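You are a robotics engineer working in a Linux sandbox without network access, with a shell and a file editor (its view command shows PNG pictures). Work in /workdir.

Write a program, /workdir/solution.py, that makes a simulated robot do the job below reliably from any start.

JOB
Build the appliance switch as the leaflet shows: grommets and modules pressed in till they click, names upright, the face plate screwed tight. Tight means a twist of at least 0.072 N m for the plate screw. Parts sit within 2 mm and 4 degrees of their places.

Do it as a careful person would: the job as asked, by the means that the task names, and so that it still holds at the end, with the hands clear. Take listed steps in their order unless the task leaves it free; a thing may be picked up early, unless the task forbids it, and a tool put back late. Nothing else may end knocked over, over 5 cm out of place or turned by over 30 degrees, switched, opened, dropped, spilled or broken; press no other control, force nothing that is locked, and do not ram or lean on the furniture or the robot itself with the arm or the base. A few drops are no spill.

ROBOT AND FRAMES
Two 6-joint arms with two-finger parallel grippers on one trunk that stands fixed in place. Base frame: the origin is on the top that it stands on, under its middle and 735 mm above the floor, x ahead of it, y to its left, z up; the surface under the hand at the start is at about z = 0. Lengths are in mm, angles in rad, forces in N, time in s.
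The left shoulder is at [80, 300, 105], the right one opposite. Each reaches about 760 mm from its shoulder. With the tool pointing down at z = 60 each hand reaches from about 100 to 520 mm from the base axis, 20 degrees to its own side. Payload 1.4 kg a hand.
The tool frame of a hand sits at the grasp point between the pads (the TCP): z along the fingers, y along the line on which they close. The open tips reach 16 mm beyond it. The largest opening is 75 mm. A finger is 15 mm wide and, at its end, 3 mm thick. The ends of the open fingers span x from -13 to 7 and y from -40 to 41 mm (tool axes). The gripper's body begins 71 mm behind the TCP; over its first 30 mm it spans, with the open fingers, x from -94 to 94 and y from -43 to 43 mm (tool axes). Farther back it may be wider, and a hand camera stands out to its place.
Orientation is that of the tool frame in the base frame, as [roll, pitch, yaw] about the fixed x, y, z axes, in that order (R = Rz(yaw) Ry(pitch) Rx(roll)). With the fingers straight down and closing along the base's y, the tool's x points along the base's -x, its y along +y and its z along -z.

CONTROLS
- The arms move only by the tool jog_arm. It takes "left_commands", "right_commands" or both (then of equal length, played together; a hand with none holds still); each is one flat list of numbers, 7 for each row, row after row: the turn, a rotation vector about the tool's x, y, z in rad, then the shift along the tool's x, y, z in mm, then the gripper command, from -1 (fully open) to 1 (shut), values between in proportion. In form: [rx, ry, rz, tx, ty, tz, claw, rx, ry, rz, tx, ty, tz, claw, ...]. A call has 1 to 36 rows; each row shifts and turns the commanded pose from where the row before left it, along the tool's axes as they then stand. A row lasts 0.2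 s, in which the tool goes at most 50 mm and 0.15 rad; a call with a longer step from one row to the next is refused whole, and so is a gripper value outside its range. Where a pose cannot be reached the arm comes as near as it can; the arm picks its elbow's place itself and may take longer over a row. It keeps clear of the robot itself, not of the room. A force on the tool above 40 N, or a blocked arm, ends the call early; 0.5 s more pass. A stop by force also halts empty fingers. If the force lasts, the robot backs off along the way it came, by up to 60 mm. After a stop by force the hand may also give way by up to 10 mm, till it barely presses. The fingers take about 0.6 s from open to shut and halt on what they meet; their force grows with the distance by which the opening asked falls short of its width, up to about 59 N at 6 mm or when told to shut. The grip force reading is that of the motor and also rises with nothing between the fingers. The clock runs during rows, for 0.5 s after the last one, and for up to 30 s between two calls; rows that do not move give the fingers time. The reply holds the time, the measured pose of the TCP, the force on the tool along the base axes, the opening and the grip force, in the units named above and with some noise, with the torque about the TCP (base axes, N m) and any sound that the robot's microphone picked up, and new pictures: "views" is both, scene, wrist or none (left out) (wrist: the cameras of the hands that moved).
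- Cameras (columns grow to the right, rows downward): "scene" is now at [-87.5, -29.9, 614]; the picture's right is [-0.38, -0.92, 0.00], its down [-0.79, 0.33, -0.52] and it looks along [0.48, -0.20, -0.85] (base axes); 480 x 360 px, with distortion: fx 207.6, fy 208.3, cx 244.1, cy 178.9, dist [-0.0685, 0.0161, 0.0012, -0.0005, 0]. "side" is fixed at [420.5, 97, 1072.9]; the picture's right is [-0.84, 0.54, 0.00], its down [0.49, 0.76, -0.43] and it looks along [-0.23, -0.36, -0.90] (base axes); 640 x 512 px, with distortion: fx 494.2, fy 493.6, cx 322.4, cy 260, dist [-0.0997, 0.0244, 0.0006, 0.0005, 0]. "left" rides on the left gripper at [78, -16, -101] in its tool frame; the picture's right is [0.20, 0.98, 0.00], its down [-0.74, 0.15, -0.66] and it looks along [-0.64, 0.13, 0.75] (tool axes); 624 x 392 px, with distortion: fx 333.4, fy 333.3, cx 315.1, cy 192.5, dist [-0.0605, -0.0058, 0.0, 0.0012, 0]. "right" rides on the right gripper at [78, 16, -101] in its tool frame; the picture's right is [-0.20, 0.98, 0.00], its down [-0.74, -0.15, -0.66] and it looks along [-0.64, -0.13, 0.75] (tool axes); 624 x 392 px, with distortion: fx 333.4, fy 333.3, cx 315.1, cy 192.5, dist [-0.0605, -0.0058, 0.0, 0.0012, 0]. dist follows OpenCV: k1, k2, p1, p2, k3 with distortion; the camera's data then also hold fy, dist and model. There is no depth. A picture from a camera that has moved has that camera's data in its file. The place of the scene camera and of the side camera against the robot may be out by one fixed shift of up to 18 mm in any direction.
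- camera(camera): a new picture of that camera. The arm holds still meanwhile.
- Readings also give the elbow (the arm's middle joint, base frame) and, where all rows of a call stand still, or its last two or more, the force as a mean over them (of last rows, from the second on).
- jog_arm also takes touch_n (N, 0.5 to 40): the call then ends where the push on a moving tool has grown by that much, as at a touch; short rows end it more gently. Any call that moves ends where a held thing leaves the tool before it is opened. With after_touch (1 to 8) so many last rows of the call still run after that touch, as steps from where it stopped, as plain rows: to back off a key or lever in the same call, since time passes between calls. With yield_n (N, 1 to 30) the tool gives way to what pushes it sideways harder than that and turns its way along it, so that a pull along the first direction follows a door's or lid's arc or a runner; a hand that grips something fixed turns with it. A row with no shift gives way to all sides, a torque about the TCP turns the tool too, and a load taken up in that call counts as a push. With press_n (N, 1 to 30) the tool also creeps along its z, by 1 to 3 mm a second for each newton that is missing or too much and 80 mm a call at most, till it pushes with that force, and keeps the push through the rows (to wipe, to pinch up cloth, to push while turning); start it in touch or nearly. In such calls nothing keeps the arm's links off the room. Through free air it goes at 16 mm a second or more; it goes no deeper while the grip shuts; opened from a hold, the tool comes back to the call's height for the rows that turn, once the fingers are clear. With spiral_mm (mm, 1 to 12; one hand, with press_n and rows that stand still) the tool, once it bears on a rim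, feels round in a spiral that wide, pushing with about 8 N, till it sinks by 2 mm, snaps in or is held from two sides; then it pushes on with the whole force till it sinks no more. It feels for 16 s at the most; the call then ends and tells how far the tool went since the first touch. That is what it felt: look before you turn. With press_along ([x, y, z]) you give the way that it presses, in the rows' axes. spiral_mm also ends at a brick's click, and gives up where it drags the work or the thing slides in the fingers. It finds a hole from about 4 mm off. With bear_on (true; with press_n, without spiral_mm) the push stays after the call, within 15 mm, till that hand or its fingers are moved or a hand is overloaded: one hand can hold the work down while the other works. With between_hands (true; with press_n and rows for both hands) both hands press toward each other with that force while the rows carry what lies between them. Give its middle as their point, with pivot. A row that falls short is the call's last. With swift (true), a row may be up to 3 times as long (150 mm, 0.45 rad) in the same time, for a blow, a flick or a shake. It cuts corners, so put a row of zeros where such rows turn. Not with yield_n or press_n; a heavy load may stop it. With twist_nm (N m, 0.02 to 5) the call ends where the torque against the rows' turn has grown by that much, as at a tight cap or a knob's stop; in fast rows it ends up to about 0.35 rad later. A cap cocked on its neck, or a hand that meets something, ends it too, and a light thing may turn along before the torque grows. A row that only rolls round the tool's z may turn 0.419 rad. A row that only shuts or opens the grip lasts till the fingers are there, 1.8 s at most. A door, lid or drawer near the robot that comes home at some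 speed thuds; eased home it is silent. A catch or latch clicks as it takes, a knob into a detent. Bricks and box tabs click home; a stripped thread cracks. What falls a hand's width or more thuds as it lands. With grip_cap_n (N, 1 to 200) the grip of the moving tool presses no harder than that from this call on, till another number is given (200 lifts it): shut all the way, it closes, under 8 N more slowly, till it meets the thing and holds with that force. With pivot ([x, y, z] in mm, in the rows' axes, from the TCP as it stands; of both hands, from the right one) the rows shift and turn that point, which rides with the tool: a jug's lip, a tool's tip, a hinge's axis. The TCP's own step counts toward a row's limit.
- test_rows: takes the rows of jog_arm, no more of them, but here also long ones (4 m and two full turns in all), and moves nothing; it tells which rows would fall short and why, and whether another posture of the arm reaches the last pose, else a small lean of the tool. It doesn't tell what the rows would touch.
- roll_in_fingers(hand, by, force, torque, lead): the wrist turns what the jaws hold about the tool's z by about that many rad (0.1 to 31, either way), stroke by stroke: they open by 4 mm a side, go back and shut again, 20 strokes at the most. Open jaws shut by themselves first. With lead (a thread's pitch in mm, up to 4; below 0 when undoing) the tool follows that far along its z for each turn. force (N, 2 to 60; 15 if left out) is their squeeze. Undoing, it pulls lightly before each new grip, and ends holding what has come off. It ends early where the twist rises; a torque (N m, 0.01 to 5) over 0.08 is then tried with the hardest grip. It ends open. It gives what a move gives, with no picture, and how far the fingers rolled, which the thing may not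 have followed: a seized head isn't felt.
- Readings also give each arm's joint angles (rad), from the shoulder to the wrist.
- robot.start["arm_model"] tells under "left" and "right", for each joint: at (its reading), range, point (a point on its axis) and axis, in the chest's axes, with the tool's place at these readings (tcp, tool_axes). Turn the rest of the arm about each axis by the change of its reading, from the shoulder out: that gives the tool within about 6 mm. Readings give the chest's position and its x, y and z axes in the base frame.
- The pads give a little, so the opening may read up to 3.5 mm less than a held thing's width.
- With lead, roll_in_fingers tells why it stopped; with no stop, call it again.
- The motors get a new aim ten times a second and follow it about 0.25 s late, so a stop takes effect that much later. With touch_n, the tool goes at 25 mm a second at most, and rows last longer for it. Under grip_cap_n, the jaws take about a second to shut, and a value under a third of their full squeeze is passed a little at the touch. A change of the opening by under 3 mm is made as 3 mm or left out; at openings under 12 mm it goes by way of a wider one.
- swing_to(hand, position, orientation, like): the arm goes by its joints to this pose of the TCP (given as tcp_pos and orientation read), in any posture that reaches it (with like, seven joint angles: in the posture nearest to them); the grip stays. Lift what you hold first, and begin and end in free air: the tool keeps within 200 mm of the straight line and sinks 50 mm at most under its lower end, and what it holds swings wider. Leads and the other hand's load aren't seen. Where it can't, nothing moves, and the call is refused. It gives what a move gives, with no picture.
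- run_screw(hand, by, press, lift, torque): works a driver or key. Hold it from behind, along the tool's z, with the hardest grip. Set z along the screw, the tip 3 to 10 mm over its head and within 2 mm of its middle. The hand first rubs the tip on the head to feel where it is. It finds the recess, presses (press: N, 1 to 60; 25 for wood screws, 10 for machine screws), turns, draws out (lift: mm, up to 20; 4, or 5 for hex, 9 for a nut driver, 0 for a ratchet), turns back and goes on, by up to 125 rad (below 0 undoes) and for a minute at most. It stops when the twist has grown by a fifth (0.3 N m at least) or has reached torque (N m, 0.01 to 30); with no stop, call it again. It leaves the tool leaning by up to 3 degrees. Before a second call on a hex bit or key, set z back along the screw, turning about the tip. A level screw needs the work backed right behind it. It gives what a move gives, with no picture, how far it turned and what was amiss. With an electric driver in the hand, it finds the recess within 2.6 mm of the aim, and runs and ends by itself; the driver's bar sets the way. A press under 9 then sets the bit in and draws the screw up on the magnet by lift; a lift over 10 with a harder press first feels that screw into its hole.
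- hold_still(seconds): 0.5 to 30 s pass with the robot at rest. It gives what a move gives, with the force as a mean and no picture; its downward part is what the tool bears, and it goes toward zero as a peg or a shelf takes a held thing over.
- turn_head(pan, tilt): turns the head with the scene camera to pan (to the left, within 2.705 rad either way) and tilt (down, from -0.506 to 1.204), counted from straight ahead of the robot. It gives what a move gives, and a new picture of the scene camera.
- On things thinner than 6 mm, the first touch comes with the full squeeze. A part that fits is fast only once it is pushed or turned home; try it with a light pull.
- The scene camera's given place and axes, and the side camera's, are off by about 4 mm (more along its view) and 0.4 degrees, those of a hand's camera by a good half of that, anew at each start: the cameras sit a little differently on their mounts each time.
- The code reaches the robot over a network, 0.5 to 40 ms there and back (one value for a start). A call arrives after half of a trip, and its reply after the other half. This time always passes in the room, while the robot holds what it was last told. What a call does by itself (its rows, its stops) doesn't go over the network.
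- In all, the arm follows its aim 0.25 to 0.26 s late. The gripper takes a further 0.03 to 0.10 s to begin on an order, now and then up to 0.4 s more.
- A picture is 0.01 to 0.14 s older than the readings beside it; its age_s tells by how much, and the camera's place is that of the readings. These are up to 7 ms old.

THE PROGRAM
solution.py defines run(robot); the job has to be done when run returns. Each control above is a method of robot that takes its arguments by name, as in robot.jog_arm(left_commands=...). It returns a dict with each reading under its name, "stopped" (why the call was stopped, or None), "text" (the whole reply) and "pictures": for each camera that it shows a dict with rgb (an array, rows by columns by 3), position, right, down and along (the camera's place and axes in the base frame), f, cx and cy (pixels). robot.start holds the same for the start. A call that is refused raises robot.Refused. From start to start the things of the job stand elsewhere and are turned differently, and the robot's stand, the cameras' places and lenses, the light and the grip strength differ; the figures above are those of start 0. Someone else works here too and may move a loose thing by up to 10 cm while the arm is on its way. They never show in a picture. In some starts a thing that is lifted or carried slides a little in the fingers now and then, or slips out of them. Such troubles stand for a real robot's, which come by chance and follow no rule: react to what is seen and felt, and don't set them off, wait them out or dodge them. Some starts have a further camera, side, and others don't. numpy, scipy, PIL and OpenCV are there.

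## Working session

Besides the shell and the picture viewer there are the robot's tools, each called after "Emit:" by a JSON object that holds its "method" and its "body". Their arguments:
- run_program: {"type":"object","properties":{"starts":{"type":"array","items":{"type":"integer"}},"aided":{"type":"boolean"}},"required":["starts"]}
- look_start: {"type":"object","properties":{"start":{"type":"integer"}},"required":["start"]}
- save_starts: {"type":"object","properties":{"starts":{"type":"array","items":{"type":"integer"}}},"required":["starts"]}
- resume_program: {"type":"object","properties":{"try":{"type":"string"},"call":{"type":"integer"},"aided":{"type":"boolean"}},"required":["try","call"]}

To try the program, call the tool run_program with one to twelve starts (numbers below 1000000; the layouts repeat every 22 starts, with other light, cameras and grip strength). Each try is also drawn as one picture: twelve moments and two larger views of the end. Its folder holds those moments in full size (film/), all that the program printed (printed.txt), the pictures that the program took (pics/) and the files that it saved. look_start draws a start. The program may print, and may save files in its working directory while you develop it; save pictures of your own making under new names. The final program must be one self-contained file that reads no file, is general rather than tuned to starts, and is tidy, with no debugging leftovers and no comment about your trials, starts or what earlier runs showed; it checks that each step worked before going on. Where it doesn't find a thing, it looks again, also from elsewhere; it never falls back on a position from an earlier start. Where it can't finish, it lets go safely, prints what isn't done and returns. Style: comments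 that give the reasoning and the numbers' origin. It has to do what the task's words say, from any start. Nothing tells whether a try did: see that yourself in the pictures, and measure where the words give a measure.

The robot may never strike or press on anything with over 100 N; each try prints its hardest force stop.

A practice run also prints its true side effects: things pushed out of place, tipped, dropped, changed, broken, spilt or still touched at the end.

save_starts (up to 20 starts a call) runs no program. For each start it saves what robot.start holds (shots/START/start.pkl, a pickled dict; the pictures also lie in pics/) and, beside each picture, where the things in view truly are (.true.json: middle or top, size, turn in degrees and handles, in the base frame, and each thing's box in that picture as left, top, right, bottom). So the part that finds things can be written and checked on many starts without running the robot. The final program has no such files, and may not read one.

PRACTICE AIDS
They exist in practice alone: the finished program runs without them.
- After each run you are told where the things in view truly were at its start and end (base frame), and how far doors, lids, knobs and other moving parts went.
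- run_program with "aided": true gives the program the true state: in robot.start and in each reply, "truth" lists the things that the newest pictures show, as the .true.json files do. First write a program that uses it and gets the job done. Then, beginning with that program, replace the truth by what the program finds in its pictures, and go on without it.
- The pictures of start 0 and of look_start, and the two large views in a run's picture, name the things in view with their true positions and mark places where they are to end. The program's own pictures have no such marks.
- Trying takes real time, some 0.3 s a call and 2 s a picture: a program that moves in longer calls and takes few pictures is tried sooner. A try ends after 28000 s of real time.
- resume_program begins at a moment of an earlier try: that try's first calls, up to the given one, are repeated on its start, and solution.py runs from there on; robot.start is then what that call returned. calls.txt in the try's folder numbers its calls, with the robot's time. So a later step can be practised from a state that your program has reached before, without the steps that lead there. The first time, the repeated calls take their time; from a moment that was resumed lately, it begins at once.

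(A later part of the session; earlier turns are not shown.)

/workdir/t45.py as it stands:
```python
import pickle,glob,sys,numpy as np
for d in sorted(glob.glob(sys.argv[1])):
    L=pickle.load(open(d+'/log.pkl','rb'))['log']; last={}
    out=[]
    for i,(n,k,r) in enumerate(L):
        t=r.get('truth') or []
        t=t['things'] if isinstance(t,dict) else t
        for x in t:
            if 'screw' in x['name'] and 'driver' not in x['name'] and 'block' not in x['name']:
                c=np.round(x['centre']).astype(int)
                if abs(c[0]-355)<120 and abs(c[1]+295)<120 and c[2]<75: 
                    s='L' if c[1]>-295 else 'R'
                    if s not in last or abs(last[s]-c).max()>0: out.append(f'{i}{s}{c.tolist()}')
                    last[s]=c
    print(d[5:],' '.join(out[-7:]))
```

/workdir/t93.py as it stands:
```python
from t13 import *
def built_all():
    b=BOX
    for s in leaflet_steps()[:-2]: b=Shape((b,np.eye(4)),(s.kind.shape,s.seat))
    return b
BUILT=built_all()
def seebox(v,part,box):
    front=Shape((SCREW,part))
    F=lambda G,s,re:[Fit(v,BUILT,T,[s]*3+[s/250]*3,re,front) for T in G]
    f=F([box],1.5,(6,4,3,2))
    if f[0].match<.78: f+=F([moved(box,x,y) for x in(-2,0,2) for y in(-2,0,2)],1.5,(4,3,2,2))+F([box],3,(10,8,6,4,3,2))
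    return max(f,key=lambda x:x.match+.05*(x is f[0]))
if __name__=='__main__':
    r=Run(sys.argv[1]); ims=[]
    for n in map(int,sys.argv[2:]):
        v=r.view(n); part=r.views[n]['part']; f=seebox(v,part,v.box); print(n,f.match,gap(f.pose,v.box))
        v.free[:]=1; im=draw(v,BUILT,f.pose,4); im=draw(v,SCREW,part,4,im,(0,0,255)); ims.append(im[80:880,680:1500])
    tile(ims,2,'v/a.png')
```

```bash
cd /workdir && cat src/e_eye.py src/f_table.py
```

```text
# ---------------------------------------------------------------------------------------------
# The hand camera, and the calibration of camera and joints against the box
# ---------------------------------------------------------------------------------------------

# The camera's place on the tool, and its right, down and forward axes, from the robot's data.
MOUNT = pose((78, 16, -101), Rotation.from_matrix(np.transpose(
    [(-0.20, 0.98, 0.00), (-0.74, -0.15, -0.66), (-0.64, -0.13, 0.75)])).as_matrix())
CLEAR = 0.86        # the share of edge points that must fit to calibrate by; right fits have about 0.95


class Eye:
    """Takes pictures and knows where they truly were taken from.

    The hand's true pose differs from the reading mainly by a fixed offset in each joint. These
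    offsets, the camera's seat and the box's place are solved together from pictures of the
    fingers (which give the seat) and of the box (which stands level on the table).
    """

    def __init__(self, arm):
        self.arm, self.mount, self.box = arm, MOUNT, None
        self.sightings = []         # (joint readings or None, fitted pose in the camera, weights)

    def picture(self):
        reply = self.arm.robot.camera(camera=self.arm.side)
        self.arm.heard += str(reply.get("heard", ""))
        return reply["pictures"][self.arm.side]

    def look(self):
        view = View(self.picture(), self.arm.tool @ self.mount)
        view.q = self.arm.q
        for hull in hand_hulls(self.arm.opening):
            view.cover(apply(self.arm.tool, hull))
        return view

    def note(self, view, fit, q, floor):
        """Keeps a fit for the calibration; floor is what no fit can beat (play in the joints)."""
        covariance = np.linalg.inv(fit.known + 1e-6 * np.eye(6))
        seen = inverse(view.camera) @ fit.pose
        lever = np.array([to_step(inverse(seen) @ from_step(step) @ seen) for step in np.diag(floor)])
        weights = np.linalg.cholesky(np.linalg.inv(covariance + lever.T @ lever)).T
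        self.sightings.append((q, seen, weights))

    def calibrate(self):
        arm = self.arm
        self.note_fingers()
        arm.ask(0)                                  # shut fingers hide least
        self.seek_box()
        # From three sides and at several heights and leans, so that every joint takes new angles.
        # The places that show most of the box come first, while the least is known.
        for place in 2 * ((-100, -60, 200, 0.2, 0.2), (-140, 30, 145, -0.3), (-40, -40, 140, -1.5),
                          (40, 0, 125, -1.6), (0, 40, 140, 1.5), (-70, 60, 125, 1.2), (0, -20, 110, -1.57)):
            arm.travel(self.box @ hand_at(*place))
            self.sight_box(self.look())
            if sum(q is not None for q, _, _ in self.sightings) == 8:
                return
        raise Failed("the box does not show well enough to calibrate by")

    def sight_box(self, view):
        """Fits the box, whose many parallel edges are easily confused: it tries out how the hand
        may be turned against its reading until nearly every edge fits."""
        turns = itertools.product((0, -0.04, 0.04), (0, -0.04, 0.04), (0, -0.04, 0.04, -0.08, 0.08))
        wrist, fits = self.arm.tool @ pose((-44, 0, -168)), []
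        for turned in sorted(turns, key=np.linalg.norm):
            guess = wrist @ pose(rotation=turn(turned)) @ inverse(wrist) @ self.box
            fits.append(Fit(view, BOX, guess, [8] * 3 + [0.05] * 3, (12, 8, 6, 4, 3, 2)))
            if fits[-1].match > 0.95:
                break
        fit = max(fits, key=lambda fit: fit.match)
        if fit.match < CLEAR:
            fit = find_box(view, self.box)
        if fit:
            if apart(fit.pose, self.box) > 35:      # it has been moved: the earlier pictures are void
                self.box, self.sightings = None, [seen for seen in self.sightings if seen[0] is None]
            self.note_box(view, fit)

    def seek_box(self):
        """Looks for the box from one place after another, first straight ahead of the arm."""
        for bearing, reach in itertools.product((0, -0.4, 0.4, -0.8, 0.8), (270, 190)):
            self.arm.travel(hand_at(*(self.arm.axis + reach * heading(bearing)), 150, bearing), 130)
            view = self.look()
            fit = find_box(view, flat(*(self.arm.axis + (reach + 10) * heading(bearing))))
            if fit:
                return self.note_box(view, fit)
        raise Failed("the box is not to be found")

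    def find_box_again(self, shape):
        """For a box that has been moved, with all that is in it by now."""
        for place in ((-110, 0, 150, 0), (-40, -60, 150, -1.4), (-40, 60, 150, 1.4)):
            self.arm.travel(self.arm.drawn_in(self.box @ hand_at(*place), self.arm.ring), 130)
            view = self.look()
            fit = max((Fit(view, shape, T, [5] * 3 + [0.02] * 3, (10, 8, 6, 4, 3, 2)) for T in
                       [self.box] + box_places(view, shape, self.box)), key=lambda fit: fit.match)
            if fit.match > 0.68 and fit.shown > 0.3:
                self.box = flat(*fit.pose[:2, 3], 0, yaw_of(fit.pose))
                return
        raise Failed("the box is not to be found")

    def note_fingers(self):
        """Takes the camera's seat from the open fingers, before another background if need be."""
        arm = self.arm
        for bearing in (-0.9, -0.5, 0.3, None):
            view, edges = View(self.picture(), self.mount), finger_edges(arm.opening, self.mount[:3, 3])
            fit = max((Fit(view, edges, pose(shift), [3] * 3 + [0.005] * 3)
                       for shift in itertools.product((-4, 0, 4), repeat=3)), key=lambda fit: fit.match)
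            if fit.match > CLEAR:
                self.note(view, Fit(view, edges, fit.pose, [3] * 3 + [0.005] * 3), None, [0.1] * 3 + [1e-3] * 3)
                return self.solve()
            if bearing is not None:
                arm.travel(hand_at(*(arm.axis + 220 * heading(bearing)), 150, bearing), 130)
        raise Failed("the fingers do not show well enough to calibrate by")

    def note_box(self, view, fit):
        self.box = fit.pose if self.box is None else self.box
        self.note(view, fit, view.q, [0.4] * 3 + [2.5e-3] * 3)
        self.solve()

    def solve(self):
        box = np.eye(4) if self.box is None else self.box
        # Joints are out by up to some degrees, the wrist's most; the camera's seat by 3 mm and a
        # third of a degree. An offset of the first joint does no harm, as it turns all alike.
        spread = np.array([0.002, 0.02, 0.02, 0.04, 0.03, 0.05] + [3] * 3 + [0.006] * 3)

        def misses(x):
            mount, out = MOUNT @ from_step(x[6:12]), [x[:12] / spread]
            for q, seen, weights in self.sightings:
                thing = np.eye(4) if q is None else (
                    inverse(self.arm.chain.forward(q + x[:6])[0]) @ flat(x[12], x[13], 0, x[14]))
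                out.append(weights @ to_step(inverse(seen) @ inverse(mount) @ thing))
            return np.concatenate(out)

        x = np.r_[self.arm.offsets, to_step(inverse(MOUNT) @ self.mount), box[:2, 3], yaw_of(box)]
        x = optimize.least_squares(misses, x, x_scale=np.r_[spread, 5, 5, 0.02],
                                   loss="soft_l1", f_scale=2.0, max_nfev=15).x
        self.arm.offsets, self.mount = x[:6], MOUNT @ from_step(x[6:12])
        if self.box is not None:
            self.box = flat(x[12], x[13], 0, x[14])


def box_places(view, shape, box):
    """Where a box may be that has been pushed by up to 10 cm and turned a little."""
    return [T for _, T in search(view, shape, box, 110, np.arange(-0.6, 0.61, 0.04), 3, 3, 0)]


def find_box(view, around):
    """Finds the empty box with a camera that may still be tilted by some degrees from its reading."""
    camera, fits = view.camera, []
    for pitch, roll in itertools.product(np.radians([-4, 0, 4]), repeat=2):
        view.camera = pose(camera[:3, 3], turn([roll, pitch, 0]) @ camera[:3, :3])
        for _, T in search(view, BOX, around, 130, np.radians(np.arange(-45, 45, 3)), cell=4, least=0):
            # The box is nearly square; its top is the side with the red stripe.
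            T = max((T @ flat(yaw=k * np.pi / 2) for k in range(4)), key=lambda T: redness(view, T))
            fit = Fit(view, BOX, T, [20] * 3 + [0.1] * 3, (14, 10, 8, 6, 4, 3, 2))
            fit.pose = camera @ inverse(view.camera) @ fit.pose
            fits.append(fit)
    view.camera = camera
    fits = [fit for fit in fits if fit.match > CLEAR and fit.shown > 0.4 and redness(view, fit.pose) > 0.5]
    return max(fits, key=lambda fit: fit.match, default=None)


def redness(view, box):
    """The share of the stripe's places in view that are red."""
    points = np.array([(94, y, 20) for y in range(-96, 97, 4)], float)
    points = points[~BOX.hides(points, apply(inverse(box), view.camera[:3, 3]))]
    colours = view.colours(apply(box, points)) if len(points) else np.zeros((0, 3))
    red = colours[:, 0] - colours[:, 1] > 2 * abs(colours[:, 1] - colours[:, 2]) + 0.06
    return red.sum() / max(len(colours), 4)


# ---------------------------------------------------------------------------------------------
# What lies where
# ---------------------------------------------------------------------------------------------

ROUND = 12          # the turns of a round thing: it is gripped from one of so many sides
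SURE = 0.74         # true fits have over 0.78 of their points on edges, false ones up to 0.72
LEAFLET = 155       # how far behind the box's middle the leaflet stands, at the least
OTHER_JOB = 400     # how far to its left the things of another job begin


class Kind:
    """A kind of loose thing.

    turns tells in how many ways about z it looks alike, lies at which heights it may lie. A part
    is gripped across its x, where it is width wide, with the fingertips tips over its underside.
    It counts as in its hole once it shows inside below the rim: about half as deep as it goes freely.
    """

    def __init__(self, name, shape, size, turns, lies=(0.0,), width=None, tips=None, inside=2.2, clicks=False):
        self.name, self.shape, self.size, self.turns, self.lies = name, shape, np.array(size), turns, lies
        self.width, self.tips, self.inside, self.clicks = width, tips, inside, clicks
        # Places and turns are searched in steps that move the outline by about a cell.
        radius = np.hypot(*self.size[:2]) / 2
        self.cell = 1.5 if radius < 20 else 2.0 if radius < 50 else 3.0
        self.yaws = np.arange(0, 2 * np.pi / turns, 2.2 * self.cell / radius) if turns < ROUND else [0.0]

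    def fit(self, view, T, height=1.5, front=None):
        """Fits the shape, taking it to lie about as it does at T, within so much in height."""
        tilt = 0.01 if tilt_of(T) < 0.04 else 0.04
        return Fit(view, self.shape, T, [4, 4, height, tilt, tilt, 0.15 if self.turns < ROUND else 0.01],
                   (6, 4, 3, 2), front)


GROMMETS = Kind("grommet", GROMMET, (26, 26, 16), ROUND, width=26, tips=9.0, clicks=True)
YOKES = Kind("yoke", YOKE, (48, 131, THICK), 2, (RAILS, 0.0), width=48, tips=-3.5)
MODULES = Kind("module", MODULE, (38.1, 24.6, 33.5), 1, width=38.1, tips=22.0, clicks=True)
PLATES = Kind("face plate", PLATE, (146, 146, THICK), 2, (RAILS, 0.0), width=24.4, tips=3.5, inside=1.3)
SCREWS = Kind("screw", SCREW, (9, 9, 20), ROUND, width=9, tips=13.5, inside=1.5)
BLOCKS = Kind("screw block", BLOCK, (30, 70, 20), 2)
STANDS = Kind("driver's stand", STAND, (70, 105, 70), 2)
SMALL, FLAT, WOODEN = (GROMMETS, MODULES), (YOKES, PLATES), (BLOCKS, STANDS)

# The rockers' colours as shares of the bezel's white, in the leaflet's order.
COLOURS = {"oven": (0.74, 0.24, 0.22), "hob": (0.91, 0.5, 0.23), "hood": (0.58, 0.58, 0.59),
           "tap": (0.93, 0.78, 0.22), "fridge": (0.26, 0.37, 0.64), "freezer": (0.2, 0.2, 0.2),
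           "dishes": (0.31, 0.54, 0.34), "wine": (0.42, 0.31, 0.54)}
FOREIGN = 0.25      # a colour that is more unlike them all is no rocker's

# Where the hand goes to look (x, y, z, yaw and lean in the box's frame). The first places show the
# driver's stand, the next all that is laid out to the right twice, clear of the fingers, and the
# next the rack to the left.
STAND_VIEWS = ((-73, -192, 140, 0.45), (-138, -249, 140, -0.9, 0.2), (-99, -125, 140, 0.15, 0.2))
RIGHT_VIEWS = ((0, -160, 110, -1.5), (-20, -200, 140, -1.5), (-60, -240, 110, -0.3), (-80, -260, 110, -1.2),
               (-100, -260, 140, -1.8), (-220, -200, 110, 0), (-80, -100, 110, -1.8))
LEFT_VIEWS = ((-165, 170, 130, 1.57), (-80, 170, 130, 1.57), (-20, 160, 130, 1.3))
OTHER_VIEWS = ((0, -70, 130, -0.6), (-130, -130, 130, -0.9), (-200, -280, 130, -1.6), (-140, -20, 130, -1.7),
               (-140, 20, 130, 1.7), (0, 70, 130, 0.6), (-120, 250, 130, 1.0), (-220, 200, 130, 1.6))


def rocker_colour(view, T):
    """The rocker's colour as a share of the bezel's white, or None where they don't show.

    Gloss only ever lightens a colour, so the darker of the rocker's two faces is taken. The
    colour bleeds into the narrow bezel, so the whitest places on that are taken.
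    """
    high = BEZEL[1]
    faces = [view.colours(apply(T, [(x + dx, y, high + z) for dx in (-1.5, 1.5) for y in (-5, 0, 5)]))
             for x, z in ((-9, 1.5), (1, 3))]
    bezel = view.colours(apply(T, [(x, y, high) for x in (-16.5, 17) for y in range(-9, 10, 3)]))
    if min(map(len, [*faces, bezel])) < 4:
        return None
    white = bezel[np.argsort(bezel.min(1))[-3:]].mean(0)
    return min((np.median(face, 0) for face in faces), key=np.sum) / np.maximum(white, 0.02)


def upright(view, T):
    """How much whiter a module is where T has its name than at the other end (-1 to 1)."""
    name, rocker = (view.colours(apply(T, [(side * x, y, BEZEL[1] + 0.75) for x in (9.5, 11, 12.5)
                                           for y in range(-7, 8, 2)])) for side in (1, -1))
    if min(len(name), len(rocker)) < 12:
        return 0.0
    name, rocker = np.percentile(name.min(1), 80), np.percentile(rocker.min(1), 80)     # between the letters
    return (name - rocker) / max(name, rocker, 0.05)


def hole_offset(view, T):
    """Where a hole of the plate shows as a dark disc, in the plane of T and within 4 mm; else zero."""
    steps = np.arange(-8, 8.1, 0.25)
    near = steps[16:-16]
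    light = view.sample(view.project(apply(T, np.stack(np.broadcast_arrays(steps[:, None], steps, 0), -1)))).sum(2)
    disc = np.clip(np.hypot(near[:, None], near) - 2.7, -0.5, 0.5).astype(np.float32)
    scores = cv2.matchTemplate(light, disc, cv2.TM_CCOEFF_NORMED)
    return near[np.argwhere(scores == scores.max())[0]] * (scores.max() > 0.7)


def unlike(colour, name):
    """How far a colour is from that of this module, with some gloss or shade on it."""
    true = np.array(COLOURS[name])
    gloss, shade = np.meshgrid(np.arange(-0.15, 0.7, 0.05), np.arange(0.55, 1.16, 0.05))
    seen = (true + gloss[..., None] * (1 - true)) * shade[..., None]
    return (np.linalg.norm(seen - colour, axis=2) + 0.2 * abs(gloss) + 0.2 * abs(shade - 1)).min()


class Thing:
    def __init__(self, kind, T):
        self.kind, self.pose = kind, T
        self.distance, self.match, self.colours = np.inf, 0.0, []
        self.pointing = np.zeros(3)                 # toward a module's name, summed over all sightings

    def block(self):
        return self.pose @ pose((0, 0, self.kind.size[2] / 2)), self.kind.size / 2

    def note(self, view, fit):
        """Takes in a sighting; the nearest one gives the pose."""
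        distance = np.linalg.norm(view.camera[:3, 3] - fit.pose[:3, 3])
        if distance < self.distance + 30:
            level = tilt_of(self.pose) < 0.04
            self.pose = flat(*fit.pose[:3, 3], yaw_of(fit.pose)) if level else fit.pose
            self.distance = distance
        self.match = max(self.match, fit.match)
        if self.kind is MODULES:
            colour = rocker_colour(view, fit.pose)
            self.colours += [] if colour is None else [colour]
            self.pointing = self.pointing + fit.pose[:3, 0] * (upright(view, fit.pose) + 0.02)
            if self.pointing @ self.pose[:3, 0] < 0:
                self.pose = self.pose @ flat(yaw=np.pi)

    def unlike(self, name):
        """Over all sightings; one that is far off, as at a shadow's edge, does not decide."""
        return np.mean([min(unlike(colour, name), 0.3) for colour in self.colours] or [np.inf])


class Table:
    """The box with what is in it, and the loose things as the hand camera last saw them."""

    def __init__(self, eye):
        self.eye, self.arm, self.things = eye, eye.arm, []
        self.layout = None                          # where the box stood at first
        self.built = BOX                            # in the box's frame
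        self.names = list(COLOURS)                  # of the modules that are not in yet

    def all(self, kind):
        return [thing for thing in self.things if thing.kind is kind]

    def forget(self, thing):
        self.things = [other for other in self.things if other is not thing]

    def work(self):
        """The box and what is in it, in the base frame."""
        return Shape((self.built, self.eye.box))

    def scan(self, view, kinds):
        """Enters the things of these kinds that show in the near part of a view."""
        ahead = apply(view.camera, (0, -30, 250))
        for kind in kinds:
            radius, count = 250 if kind in WOODEN else 190, 10 if kind in SMALL else 3
            for height in kind.lies:
                for _, T in search(view, kind.shape, flat(*ahead[:2], height), radius, kind.yaws, kind.cell, count):
                    self.enter(view, kind, T)

    def may_lie(self, kind, T):
        """False in the box, in the leaflet's pictures, at the other job and out of reach."""
        x, y, _ = apply(inverse(self.layout), T[:3, 3])
        return (abs(apply(inverse(self.eye.box), T[:3, 3])[:2]).max() > 95 and y < OTHER_JOB
                and x < LEAFLET + (40 if y < -280 else 0) and self.arm.reach(T) < (600 if kind is STANDS else 540))

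    def enter(self, view, kind, T):
        """Enters a thing if it does lie at about T."""
        fit = kind.fit(view, T)
        if kind is MODULES and fit.match > 0.5:
            # The outline is the same either way round, all but the rocker's.
            fit = max(fit, kind.fit(view, fit.pose @ flat(yaw=np.pi)),
                      key=lambda fit: fit.match + upright(view, fit.pose))
        # Plain blocks have few edges, which floor boards and furniture can mimic.
        if fit.match < SURE + 0.08 * (kind in WOODEN) or fit.shown < 0.6 or not self.may_lie(kind, fit.pose):
            return
        new = Thing(kind, T)
        new.note(view, fit)
        if kind is MODULES and min(map(new.unlike, COLOURS)) > FOREIGN:
            return
        for thing in self.things:
            distance = apart(thing.pose, fit.pose)
            if thing.kind is kind and distance < 12:
                return thing.note(view, fit)
            if distance < (kind.size[:2].min() + thing.kind.size[:2].min()) / 2 - 4:
                # Two things cannot be in one place: the better fit stays.
                if thing.match > fit.match + 0.03:
                    return
                self.forget(thing)
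        self.things.append(new)

    def confirm(self, thing, view, radius):
        """Takes a thing's pose afresh from a close view. If it is gone, it is forgotten."""
        kind = thing.kind
        guesses = [thing.pose] + [T for _, T in search(view, kind.shape, thing.pose, radius, [0.0], kind.cell)]
        # Far from the box the calibrated height may be out by a centimetre.
        fit = max((kind.fit(view, T, 4, self.work()) for T in guesses), key=lambda fit: fit.match)
        if fit.match < SURE - 0.06 or fit.shown < 0.25:
            self.forget(thing)
            self.scan(view, [kind])
            raise Failed(f"the {kind.name} is not where it was seen")
        thing.distance = np.inf
        thing.note(view, fit)
        if thing.pose[:3, 0] @ fit.pose[:3, 0] < 0:
            raise Failed("from close by, the module lies the other way round")

    def look_from(self, T):
        """Looks from a pose, or from nearer the arm's axis if the driver is or may be in the way."""
        arm = self.arm
        if not self.all(STANDS) or clearance(arm.outline(T, 0), self.obstacles()) < 15:
            T = arm.drawn_in(T, arm.ring)
        arm.ask(0)                                  # shut fingers hide least
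        arm.travel(T)
        return self.eye.look()

    def scan_from(self, place, kinds):
        self.scan(self.look_from(self.layout @ hand_at(*place)), kinds)
        if self.all(STANDS):
            # The wrist's motor reaches 145 mm beyond the TCP, the driver 30 mm from its middle.
            self.arm.ring = min(340, *(self.arm.reach(stand.pose) - 175 for stand in self.all(STANDS)))

    def survey(self):
        self.layout = self.eye.box
        for place in STAND_VIEWS:
            if not self.all(STANDS):
                self.scan_from(place, WOODEN)
        for place in RIGHT_VIEWS:
            self.scan_from(place, SMALL + WOODEN)
        for place in LEFT_VIEWS:
            self.scan_from(place, FLAT)

    def choose(self, kind, name):
        """The thing to take, or None. Names are given out to all modules at once, by colour."""
        things = self.all(kind)
        if kind is MODULES and things:
            costs = np.array([[thing.unlike(other) for thing in things] for other in self.names])
            for row, column in zip(*optimize.linear_sum_assignment(np.minimum(costs, FOREIGN))):
                if self.names[row] == name and costs[row, column] < FOREIGN:
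                    return things[column]
            return None
        best = max((thing.match for thing in things), default=0)
        return min((thing for thing in things if thing.match > best - 0.12), default=None,
                   key=lambda thing: apart(thing.pose, self.eye.box))

    def find(self, kind, name=None):
        """Gives a thing, looking for it from one place after another if it is not known."""
        usual = LEFT_VIEWS if kind in FLAT else RIGHT_VIEWS
        others = [place for place in OTHER_VIEWS + RIGHT_VIEWS + LEFT_VIEWS if place not in usual]
        for place in (*usual, *others):
            # Grey is told from glossy black, or yellow from orange, only once both have been seen.
            doubtful = name and len(self.all(kind)) < len(self.names) and place in usual
            if self.choose(kind, name) and not doubtful:
                break
            self.scan_from(place, [kind])
        thing = self.choose(kind, name)
        if thing is None:
            raise Failed(f"no {kind.name} is to be found")
        return thing

    def find_fallen(self, kind, last):
        """Gives a flat part that has left the fingers at last, or None. It may lean on anything
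        there, so all heights and tilts are tried."""
        bearing = np.arctan2(*(last[:2, 3] - self.arm.axis)[::-1])
        tilts = [tilt for tilt in itertools.product(np.arange(-3, 4) * 0.16, repeat=2) if np.hypot(*tilt) < 0.52]
        for yaw in bearing + np.array([0, -0.8, 0.8]):
            view, guesses = self.look_from(hand_at(*(last[:2, 3] - 30 * heading(yaw)), 160, yaw)), []
            for tilt, height in itertools.product(tilts, range(4, 85, 10)):
                around = pose((*last[:2, 3], height), turn([*tilt, 0])) @ flat(yaw=yaw_of(last))
                guesses += search(view, kind.shape, around, 80, np.arange(-0.6, 0.61, 0.08), 4)
            fits = [Fit(view, kind.shape, T, [6, 6, 8, 0.1, 0.1, 0.1], (10, 8, 6, 4, 3, 2), self.work())
                    for _, T in sorted(guesses, key=lambda guess: -guess[0])[:30]]
            fit = max((fit for fit in fits if fit.shown > 0.4), key=lambda fit: fit.match, default=None)
            if fit and fit.match > 0.8:
                return Thing(kind, fit.pose)

    def obstacles(self, but=None):
        """Blocks that the hand has to keep off, besides the box."""
        blocks = [thing.block() for thing in self.things if thing is not but]
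        blocks += [(stand.pose @ pose((0, 0, 150)), np.array([23, 23, 80])) for stand in self.all(STANDS)]
        # The leaflet stands behind box and screw block, and leans back by 25 degrees or more.
        foot = max([LEAFLET - 8] + [apply(inverse(self.layout), block.pose[:3, 3])[0] + 25
                                    for block in self.all(BLOCKS)])
        leaflet = self.layout @ pose((foot, 0, 0), turn([0, np.radians(25), 0])) @ pose((50, -20, 170))
        return blocks + [(leaflet, np.array([50, 240, 170])), (pose((0, 0, -50)), np.array([2e3, 2e3, 50]))]


def clearance(points, blocks):
    """The least distance of the points from the blocks; below 0 where they are inside."""
    least = np.inf
    for B, half in blocks:
        beyond = abs(apply(inverse(B), points)) - half
        least = min(least, (np.linalg.norm(np.maximum(beyond, 0), axis=1) + np.minimum(beyond.max(1), 0)).min())
    return least
```

```bash
cd /workdir && python3 t93.py runs/046_start118 162 163 179 180
```

```text
162 0.6530612244897959 [ 0.91 -0.15  0.16  0.   -0.    0.  ]
163 0.6732954545454546 [ 0.55 -0.77 -0.23  0.   -0.    0.  ]
179 0.7164179104477612 [ 0.63  0.07  0.22 -0.   -0.    0.01]
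180 0.6329479768786127 [-0.    0.01 -0.05  0.    0.    0.  ]
```

View /workdir/v/a.png

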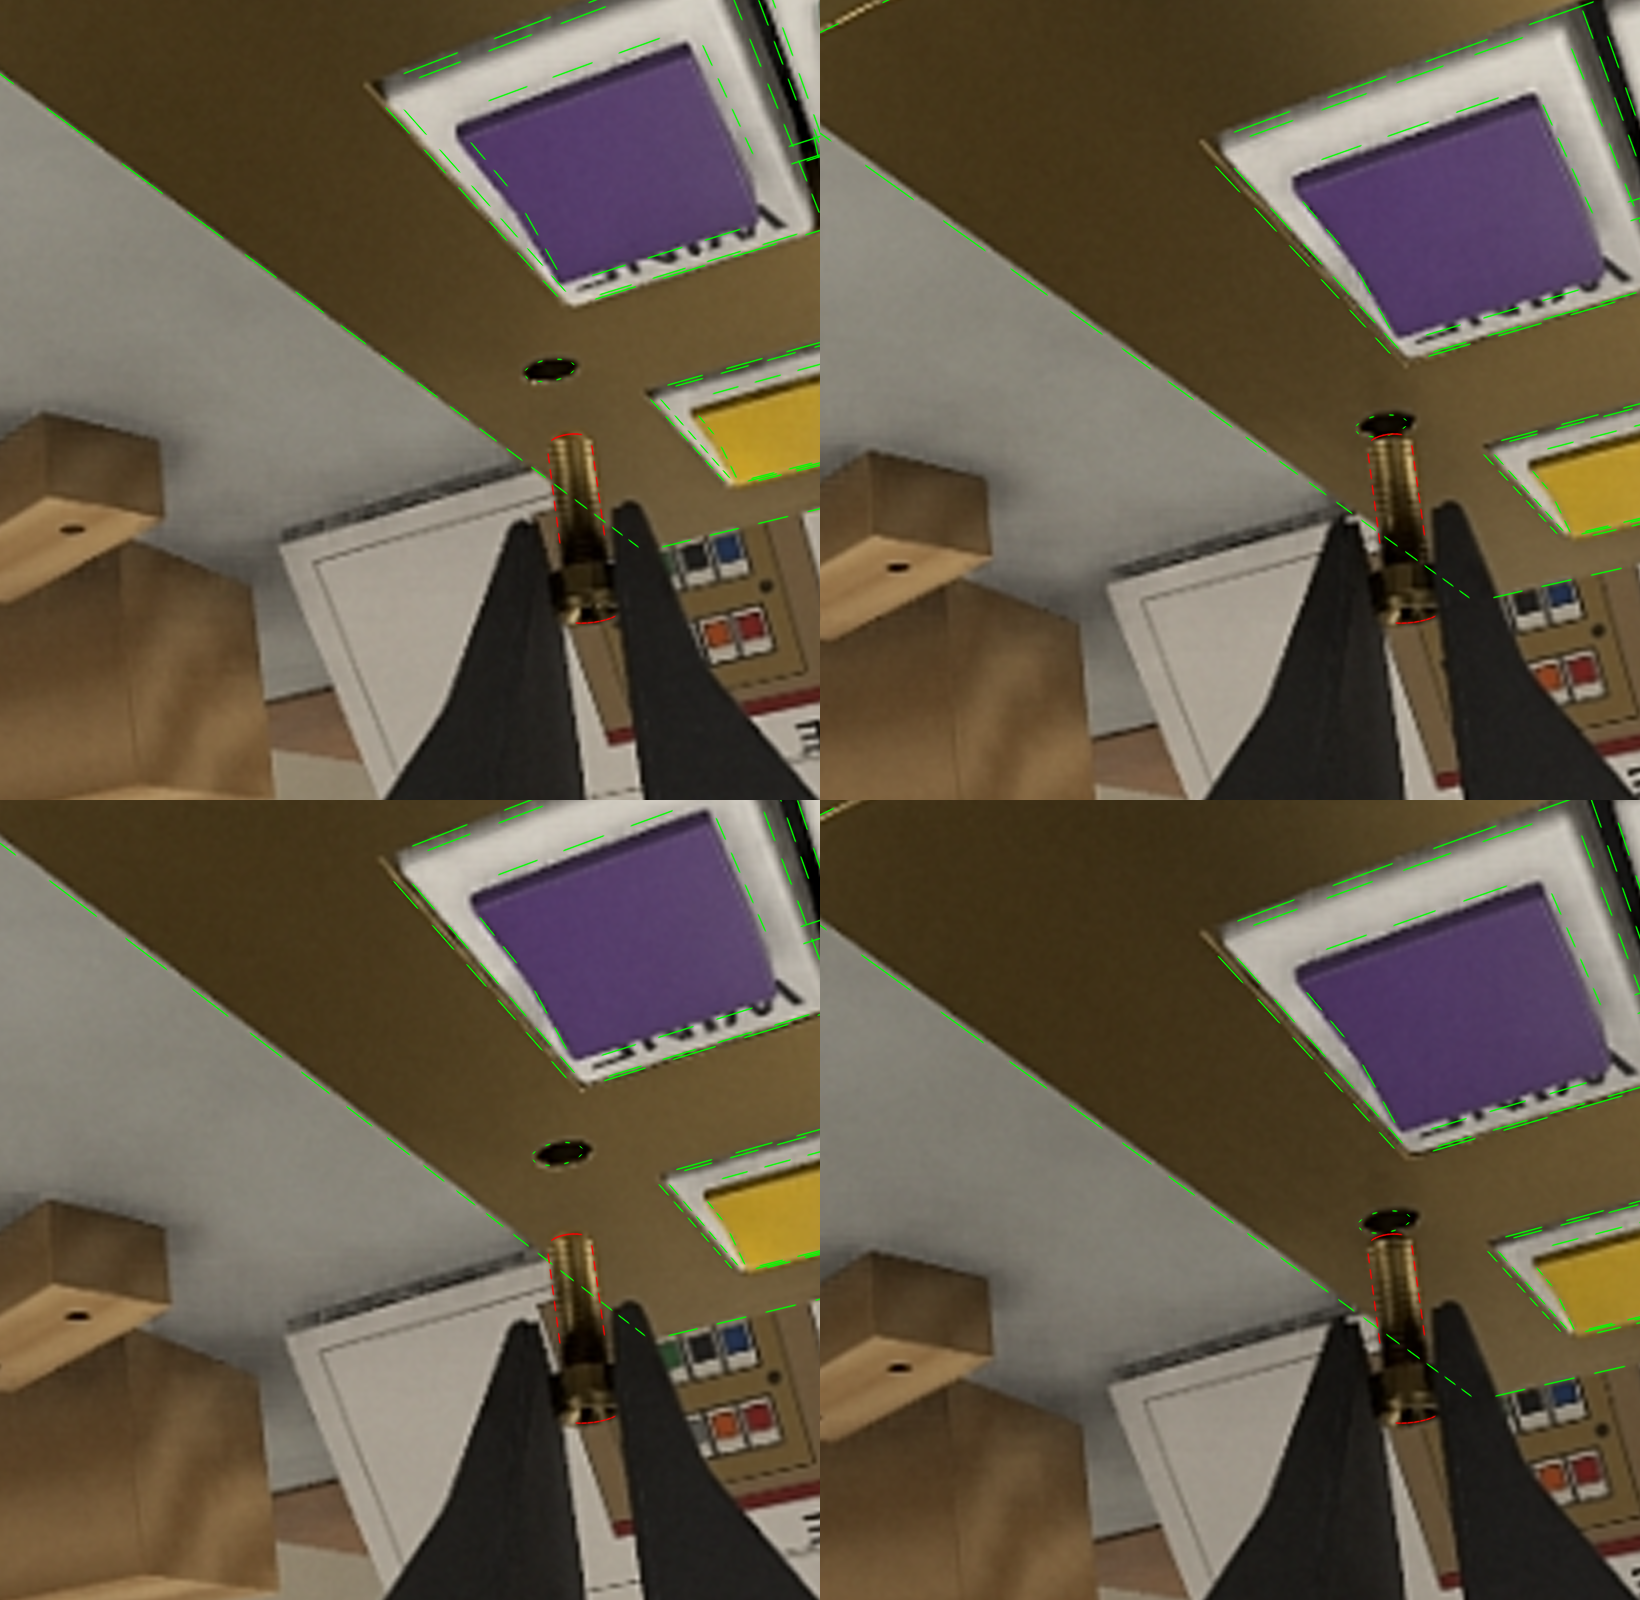

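```bash
cd /workdir && echo 110; awk '/== left screw/{p=1} p' runs/046_start110/notes.txt | cut -c1-170 | head -75; python3 t45.py 'runs/046_*'
```

```text
110
[508 v136 794s] == left screw call 508
[508 v136 794s]   plan_grasp [ 482. -447.   10.] yaw -4 z [ 0.   -0.3  -0.96] aside 0 open 23 room 2.6
[510 v137 806s]   confirm screw block 1.00/1.0 [ 0.6  0.1  0.8 -6.  -2.5 -2.8] 
[512 v138 807s]   confirm screw block 0.96/1.0 [-0.3  0.6  0.7  3.2 -7.2  9.2] 
[519 v139 824s]   confirm screw block 0.94/0.9 [ -0.1  -0.2   0.8  -2.2 -11.7  -1.6] 
[521 v140 827s]   confirm screw block 0.94/0.9 [ -0.2  -0.2  -0.   -0.5 -10.7   0.5] 
[529 v141 838s]   confirm screw block 0.96/0.8 [ -0.2   0.    0.3  -0.8 -13.3   1.2] 
[530 v141 839s]   shut_on 7.70 59.00 held [ 3.6  0.  27.8] off 1.43
[535 v142 848s]   find_held 1.00 n3 [  1.4  -0.6   0.1 -21.5 -75.9   1.1] 7.80
[535 v142 848s]   pick_screw done
[537 v143 853s]   see_box [0.57, 0.48, 0.69, 0.56, 0.68, 0.68, 0.45, 0.42] [ 0.2  0.8  0.9  5.4 -0.5 -0.8]
[539 v144 859s]   see_box [0.58, 0.49, 0.62, 0.52, 0.64, 0.64, 0.57, 0.43] [-0.3  0.6  0.6  4.3  2.3 -0.2]
[539 v144 859s]   see_entry [ -1.7 -10.2  -1.3 -16.4  46.3  -2.7]
[542 v144 866s]   feel_plate [ 1.18 -0.53 -1.31]
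[544 v145 868s]   see_box [0.56, 0.52, 0.66, 0.58, 0.69, 0.69, 0.47, 0.57] [ 0.1  1.   1.2  5.7  0.2 -0.3]
[547 v146 878s]   see_box [0.6, 0.67, 0.66, 0.56, 0.68, 0.68, 0.48, 0.58] [-0.2  0.   1.1  5.4  1.7 -4.6]
[550 v147 888s]   see_box [0.6, 0.69, 0.66, 0.58, 0.7, 0.7, 0.49, 0.56] [ 0.  -0.1  1.1  6.3  1.2 -4.3]
[554 v148 900s]   see_box [0.63, 0.68, 0.65, 0.58, 0.69, 0.69, 0.57, 0.53] [ 0.   0.1  1.   6.7  1.  -4.8]
[561 v148 923s]   line_up [  1.3   0.    8.   11.9 -45.5   3. ] shift [0. 0.]
[563 v149 925s]   see_box [0.59, 0.61, 0.66, 0.51, 0.67, 0.67, 0.57, 0.56] [-0.3  0.2  1.   5.2  3.  -3.2]
[563 v149 925s]   see_entry [-0.7  0.5 -2.8  2.9 -9.   0.8]
[565 v150 930s]   see_box [0.61, 0.55, 0.66, 0.56, 0.67, 0.67, 0.41, 0.53] [-0.5  0.8  0.8  5.5  2.8 -1.4]
[565 v150 930s]   see_entry [ -0.7   0.2 -10.   -3.6  12.3   0.2]
[570 v150 939s]   insert done
[570 v150 939s]   sits True
[570 v150 939s] == right screw call 570
[570 v150 939s]   plan_grasp [ 479. -486.   12.] yaw -34 z [ 0.   -0.3  -0.96] aside 0 open 23 room 2.6
[572 v151 944s]   confirm screw block 0.97/0.6 [ 0.  -0.8 -1.2 -2.2 -3.5  4. ] 
[574 v152 945s]   confirm screw block 0.98/0.9 [-0.3  0.5  0.3  0.  -3.5  0.3] 
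[577 v153 951s]   confirm screw block 1.00/0.9 [ 0.2  0.9  0.5 -3.1 -4.9  3.8] 
[583 v154 956s]   confirm screw block 0.96/0.9 [ 0.1  0.  -0.1 -4.9 -6.6 -4.7] 
[584 v154 957s]   shut_on 7.70 59.10 held [ 4.3 -0.  27. ] off 0.69
[589 v155 966s]   find_held 0.96 n3 [  0.4  -0.5   0.1 -17.9 -23.4   0.9] 7.70
[589 v155 966s]   pick_screw done
[591 v156 970s]   see_box [0.58, 0.56, 0.72, 0.5, 0.77, 0.77, 0.54, 0.33] [ 0.2 -0.1  0.5 -0.3 -5.   3. ]
[593 v157 976s]   see_box [0.49, 0.51, 0.71, 0.49, 0.75, 0.55, 0.58, 0.42] [-0.1 -0.1 -0.   1.1 -0.2  1. ]
[593 v157 976s]   see_entry [-2.  10.3 -0.8  8.4 50.6 -4.5]
[596 v157 983s]   feel_plate [ 0.71 -0.27 -0.79]
[598 v158 985s]   see_box [0.81] [ 0.2 -1.   0.8  2.6 -4.2 -2.2]
[607 v159 1007s]   see_box [0.79] [-0.2 -0.5  0.6  1.5 -1.8 -0.7]
[609 v160 1010s]   see_box [0.8] [-0.1 -0.5  0.6  0.7 -2.5 -0.2]
[609 v160 1010s]   line_up [  1.8  -0.4   8.2  -4.3 -50.3  -2. ] shift [0. 0.]
[611 v161 1012s]   see_box [0.52, 0.53, 0.71, 0.47, 0.78, 0.78, 0.61, 0.45] [-0.2 -0.2  0.5  1.9 -2.8  0.7]
[611 v161 1012s]   see_entry [ -0.2  -0.   -2.1   0.9 -13.6  -2.2]
[613 v162 1018s]   see_box [0.5, 0.5, 0.69, 0.48, 0.68, 0.76, 0.46, 0.5] [-1.4 -0.2  0.   4.4  5.6 -1. ]
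[613 v162 1018s]   see_entry [  0.1  -0.  -10.    5.5   8.9  -1.9]
[618 v162 1027s]   insert done
[618 v162 1027s]   sits True
[618 v162 1027s] == start left screw call 618
[620 v163 1029s]   see_box [0.49, 0.46, 0.46, 0.43, 0.65, 0.72, 0.46, 0.49] [ 0.4 -5.2  0.4 12.1  5.   9.8]
[626 v163 1052s]   send stroke 7.70 58.80 lag 12 [ 356.9 -242.8   87. ]
[633 v163 1078s]   send stroke 7.70 58.80 lag 7 [ 356.9 -242.5   87.2]
[642 v163 1106s]   send stroke 7.70 59.10 lag 14 [ 356.6 -242.2   86.4]
[649 v163 1132s]   send stroke 7.20 58.70 lag 7 [ 356.2 -241.2   87.3]
[665 v163 1168s]   send stroke 7.50 58.70 lag 12 [ 356.6 -242.3   86.4]
[683 v163 1207s]   send stroke 7.70 58.80 lag 9 [ 356.3 -241.6   84.1]
[684 v163 1208s]   turn_in done
[687 v163 1211s] == start right screw call 687
[689 v164 1215s]   see_box [0.5, 0.75, 0.56, 0.53, 0.72, 0.76, 0.58, 0.39] [-0.3 -2.   1.2  3.3  1.9 -3.5]
[704 v164 1252s]   send stroke 7.70 59.00 lag 9 [ 357.2 -361.2   87.2]
[711 v164 1266s]   !! turn_in the fingers shut to 0.0 mm, which is no screw's head
[716 v165 1273s]   see_box [0.52, 0.66, 0.61, 0.47, 0.73, 0.71, 0.56, 0.45] [-0.4 -1.2  1.2  5.9  4.5 -5.3]
[721 v165 1287s]   !! turn_in the fingers shut to 0.0 mm, which is no screw's head
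[726 v166 1294s]   see_box [0.51, 0.66, 0.56, 0.51, 0.75, 0.74, 0.46, 0.4] [-1.4 -1.8  1.5  4.   9.8 -5.7]
[730 v166 1307s]   !! turn_in the fingers shut to 0.0 mm, which is no screw's head
[735 v167 1313s]   see_box [0.51, 0.67, 0.5, 0.47, 0.6, 0.7, 0.54, 0.39] [ 0.1 -2.1  0.7  0.6  0.  -6.4]
[740 v167 1327s]   !! turn_in the fingers shut to 0.0 mm, which is no screw's head
[745 v168 1334s]   see_box [0.51, 0.66, 0.55, 0.49, 0.74, 0.72, 0.56, 0.5] [  0.6  -1.6   0.8   4.2  -7.4 -19.8]
[752 v168 1350s]   !! turn_in the fingers shut to 0.0 mm, which is no screw's head
[757 v169 1356s]   see_box [0.54, 0.65, 0.58, 0.57, 0.71, 0.68, 0.48, 0.45] [  0.5  -1.7   0.2  -1.4  -7.1 -13. ]
[762 v169 1371s]   !! turn_in the fingers shut to 0.0 mm, which is no screw's head
[766 v169 1374s] == tighten left screw call 766
[768 v170 1378s]   see_box [0.63, 0.77, 0.75, 0.61, 0.76, 0.76, 0.49, 0.51] [-0.2 -0.   0.6  8.6 -0.3 -1. ]
[773 v170 1405s]   send stroke 7.40 58.50 lag 15 [ 356.3 -240.9   86.4]
[783 v170 1434s]   send stroke 7.70 59.20 lag 8 [ 355.6 -240.    85.4]
046_start101 926L[352, -242, 63] 952L[352, -242, 62] 993R[347, -362, 65] 1000R[347, -362, 64] 1026R[347, -362, 63] 1049R[347, -362, 62] 1071R[346, -362, 62]
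046_start108 791L[354, -239, 63] 823L[354, -239, 62] 845L[354, -238, 62] 887R[355, -359, 64] 907R[354, -359, 64] 918R[354, -359, 63] 945R[354, -359, 62]
046_start110 859R[358, -352, 62] 861R[357, -352, 62] 867R[358, -352, 62] 894R[357, -352, 62] 946R[358, -352, 62] 947R[357, -352, 62] 948R[358, -352, 62]
046_start114 804R[354, -355, 65] 805R[354, -354, 65] 813L[354, -234, 63] 835L[354, -234, 62] 880R[354, -354, 64] 911R[354, -354, 63] 933R[354, -354, 62]
046_start117 
046_start118 1716R[364, -361, 74] 1740R[365, -360, 74] 1784R[364, -361, 74] 1807R[365, -359, 74] 1825R[365, -360, 74] 1827R[364, -360, 74] 1850R[366, -362, 74]
046_start124 776L[353, -234, 63] 777L[353, -234, 62] 828R[354, -354, 64] 849R[354, -354, 63] 872R[354, -354, 62] 878R[353, -354, 62] 891L[353, -233, 62]
046_start125 756R[354, -351, 65] 764L[354, -230, 62] 806R[354, -351, 64] 822L[353, -230, 62] 829R[353, -351, 64] 830R[353, -351, 63] 855R[353, -351, 62]
046_start126 734L[354, -234, 64] 762L[354, -234, 63] 777R[354, -354, 65] 785L[354, -234, 62] 830R[354, -354, 64] 861R[354, -354, 63] 883R[354, -354, 62]
046_start127 1283R[354, -354, 65] 1291L[354, -234, 62] 1331L[354, -233, 62] 1332R[354, -354, 64] 1358R[354, -354, 63] 1384L[354, -237, 62] 1384R[357, -358, 62]
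046_start96 818L[355, -234, 63] 825L[354, -234, 63] 826L[354, -234, 62] 870R[354, -355, 65] 871R[354, -355, 64] 905R[354, -355, 63] 929R[354, -355, 62]
```

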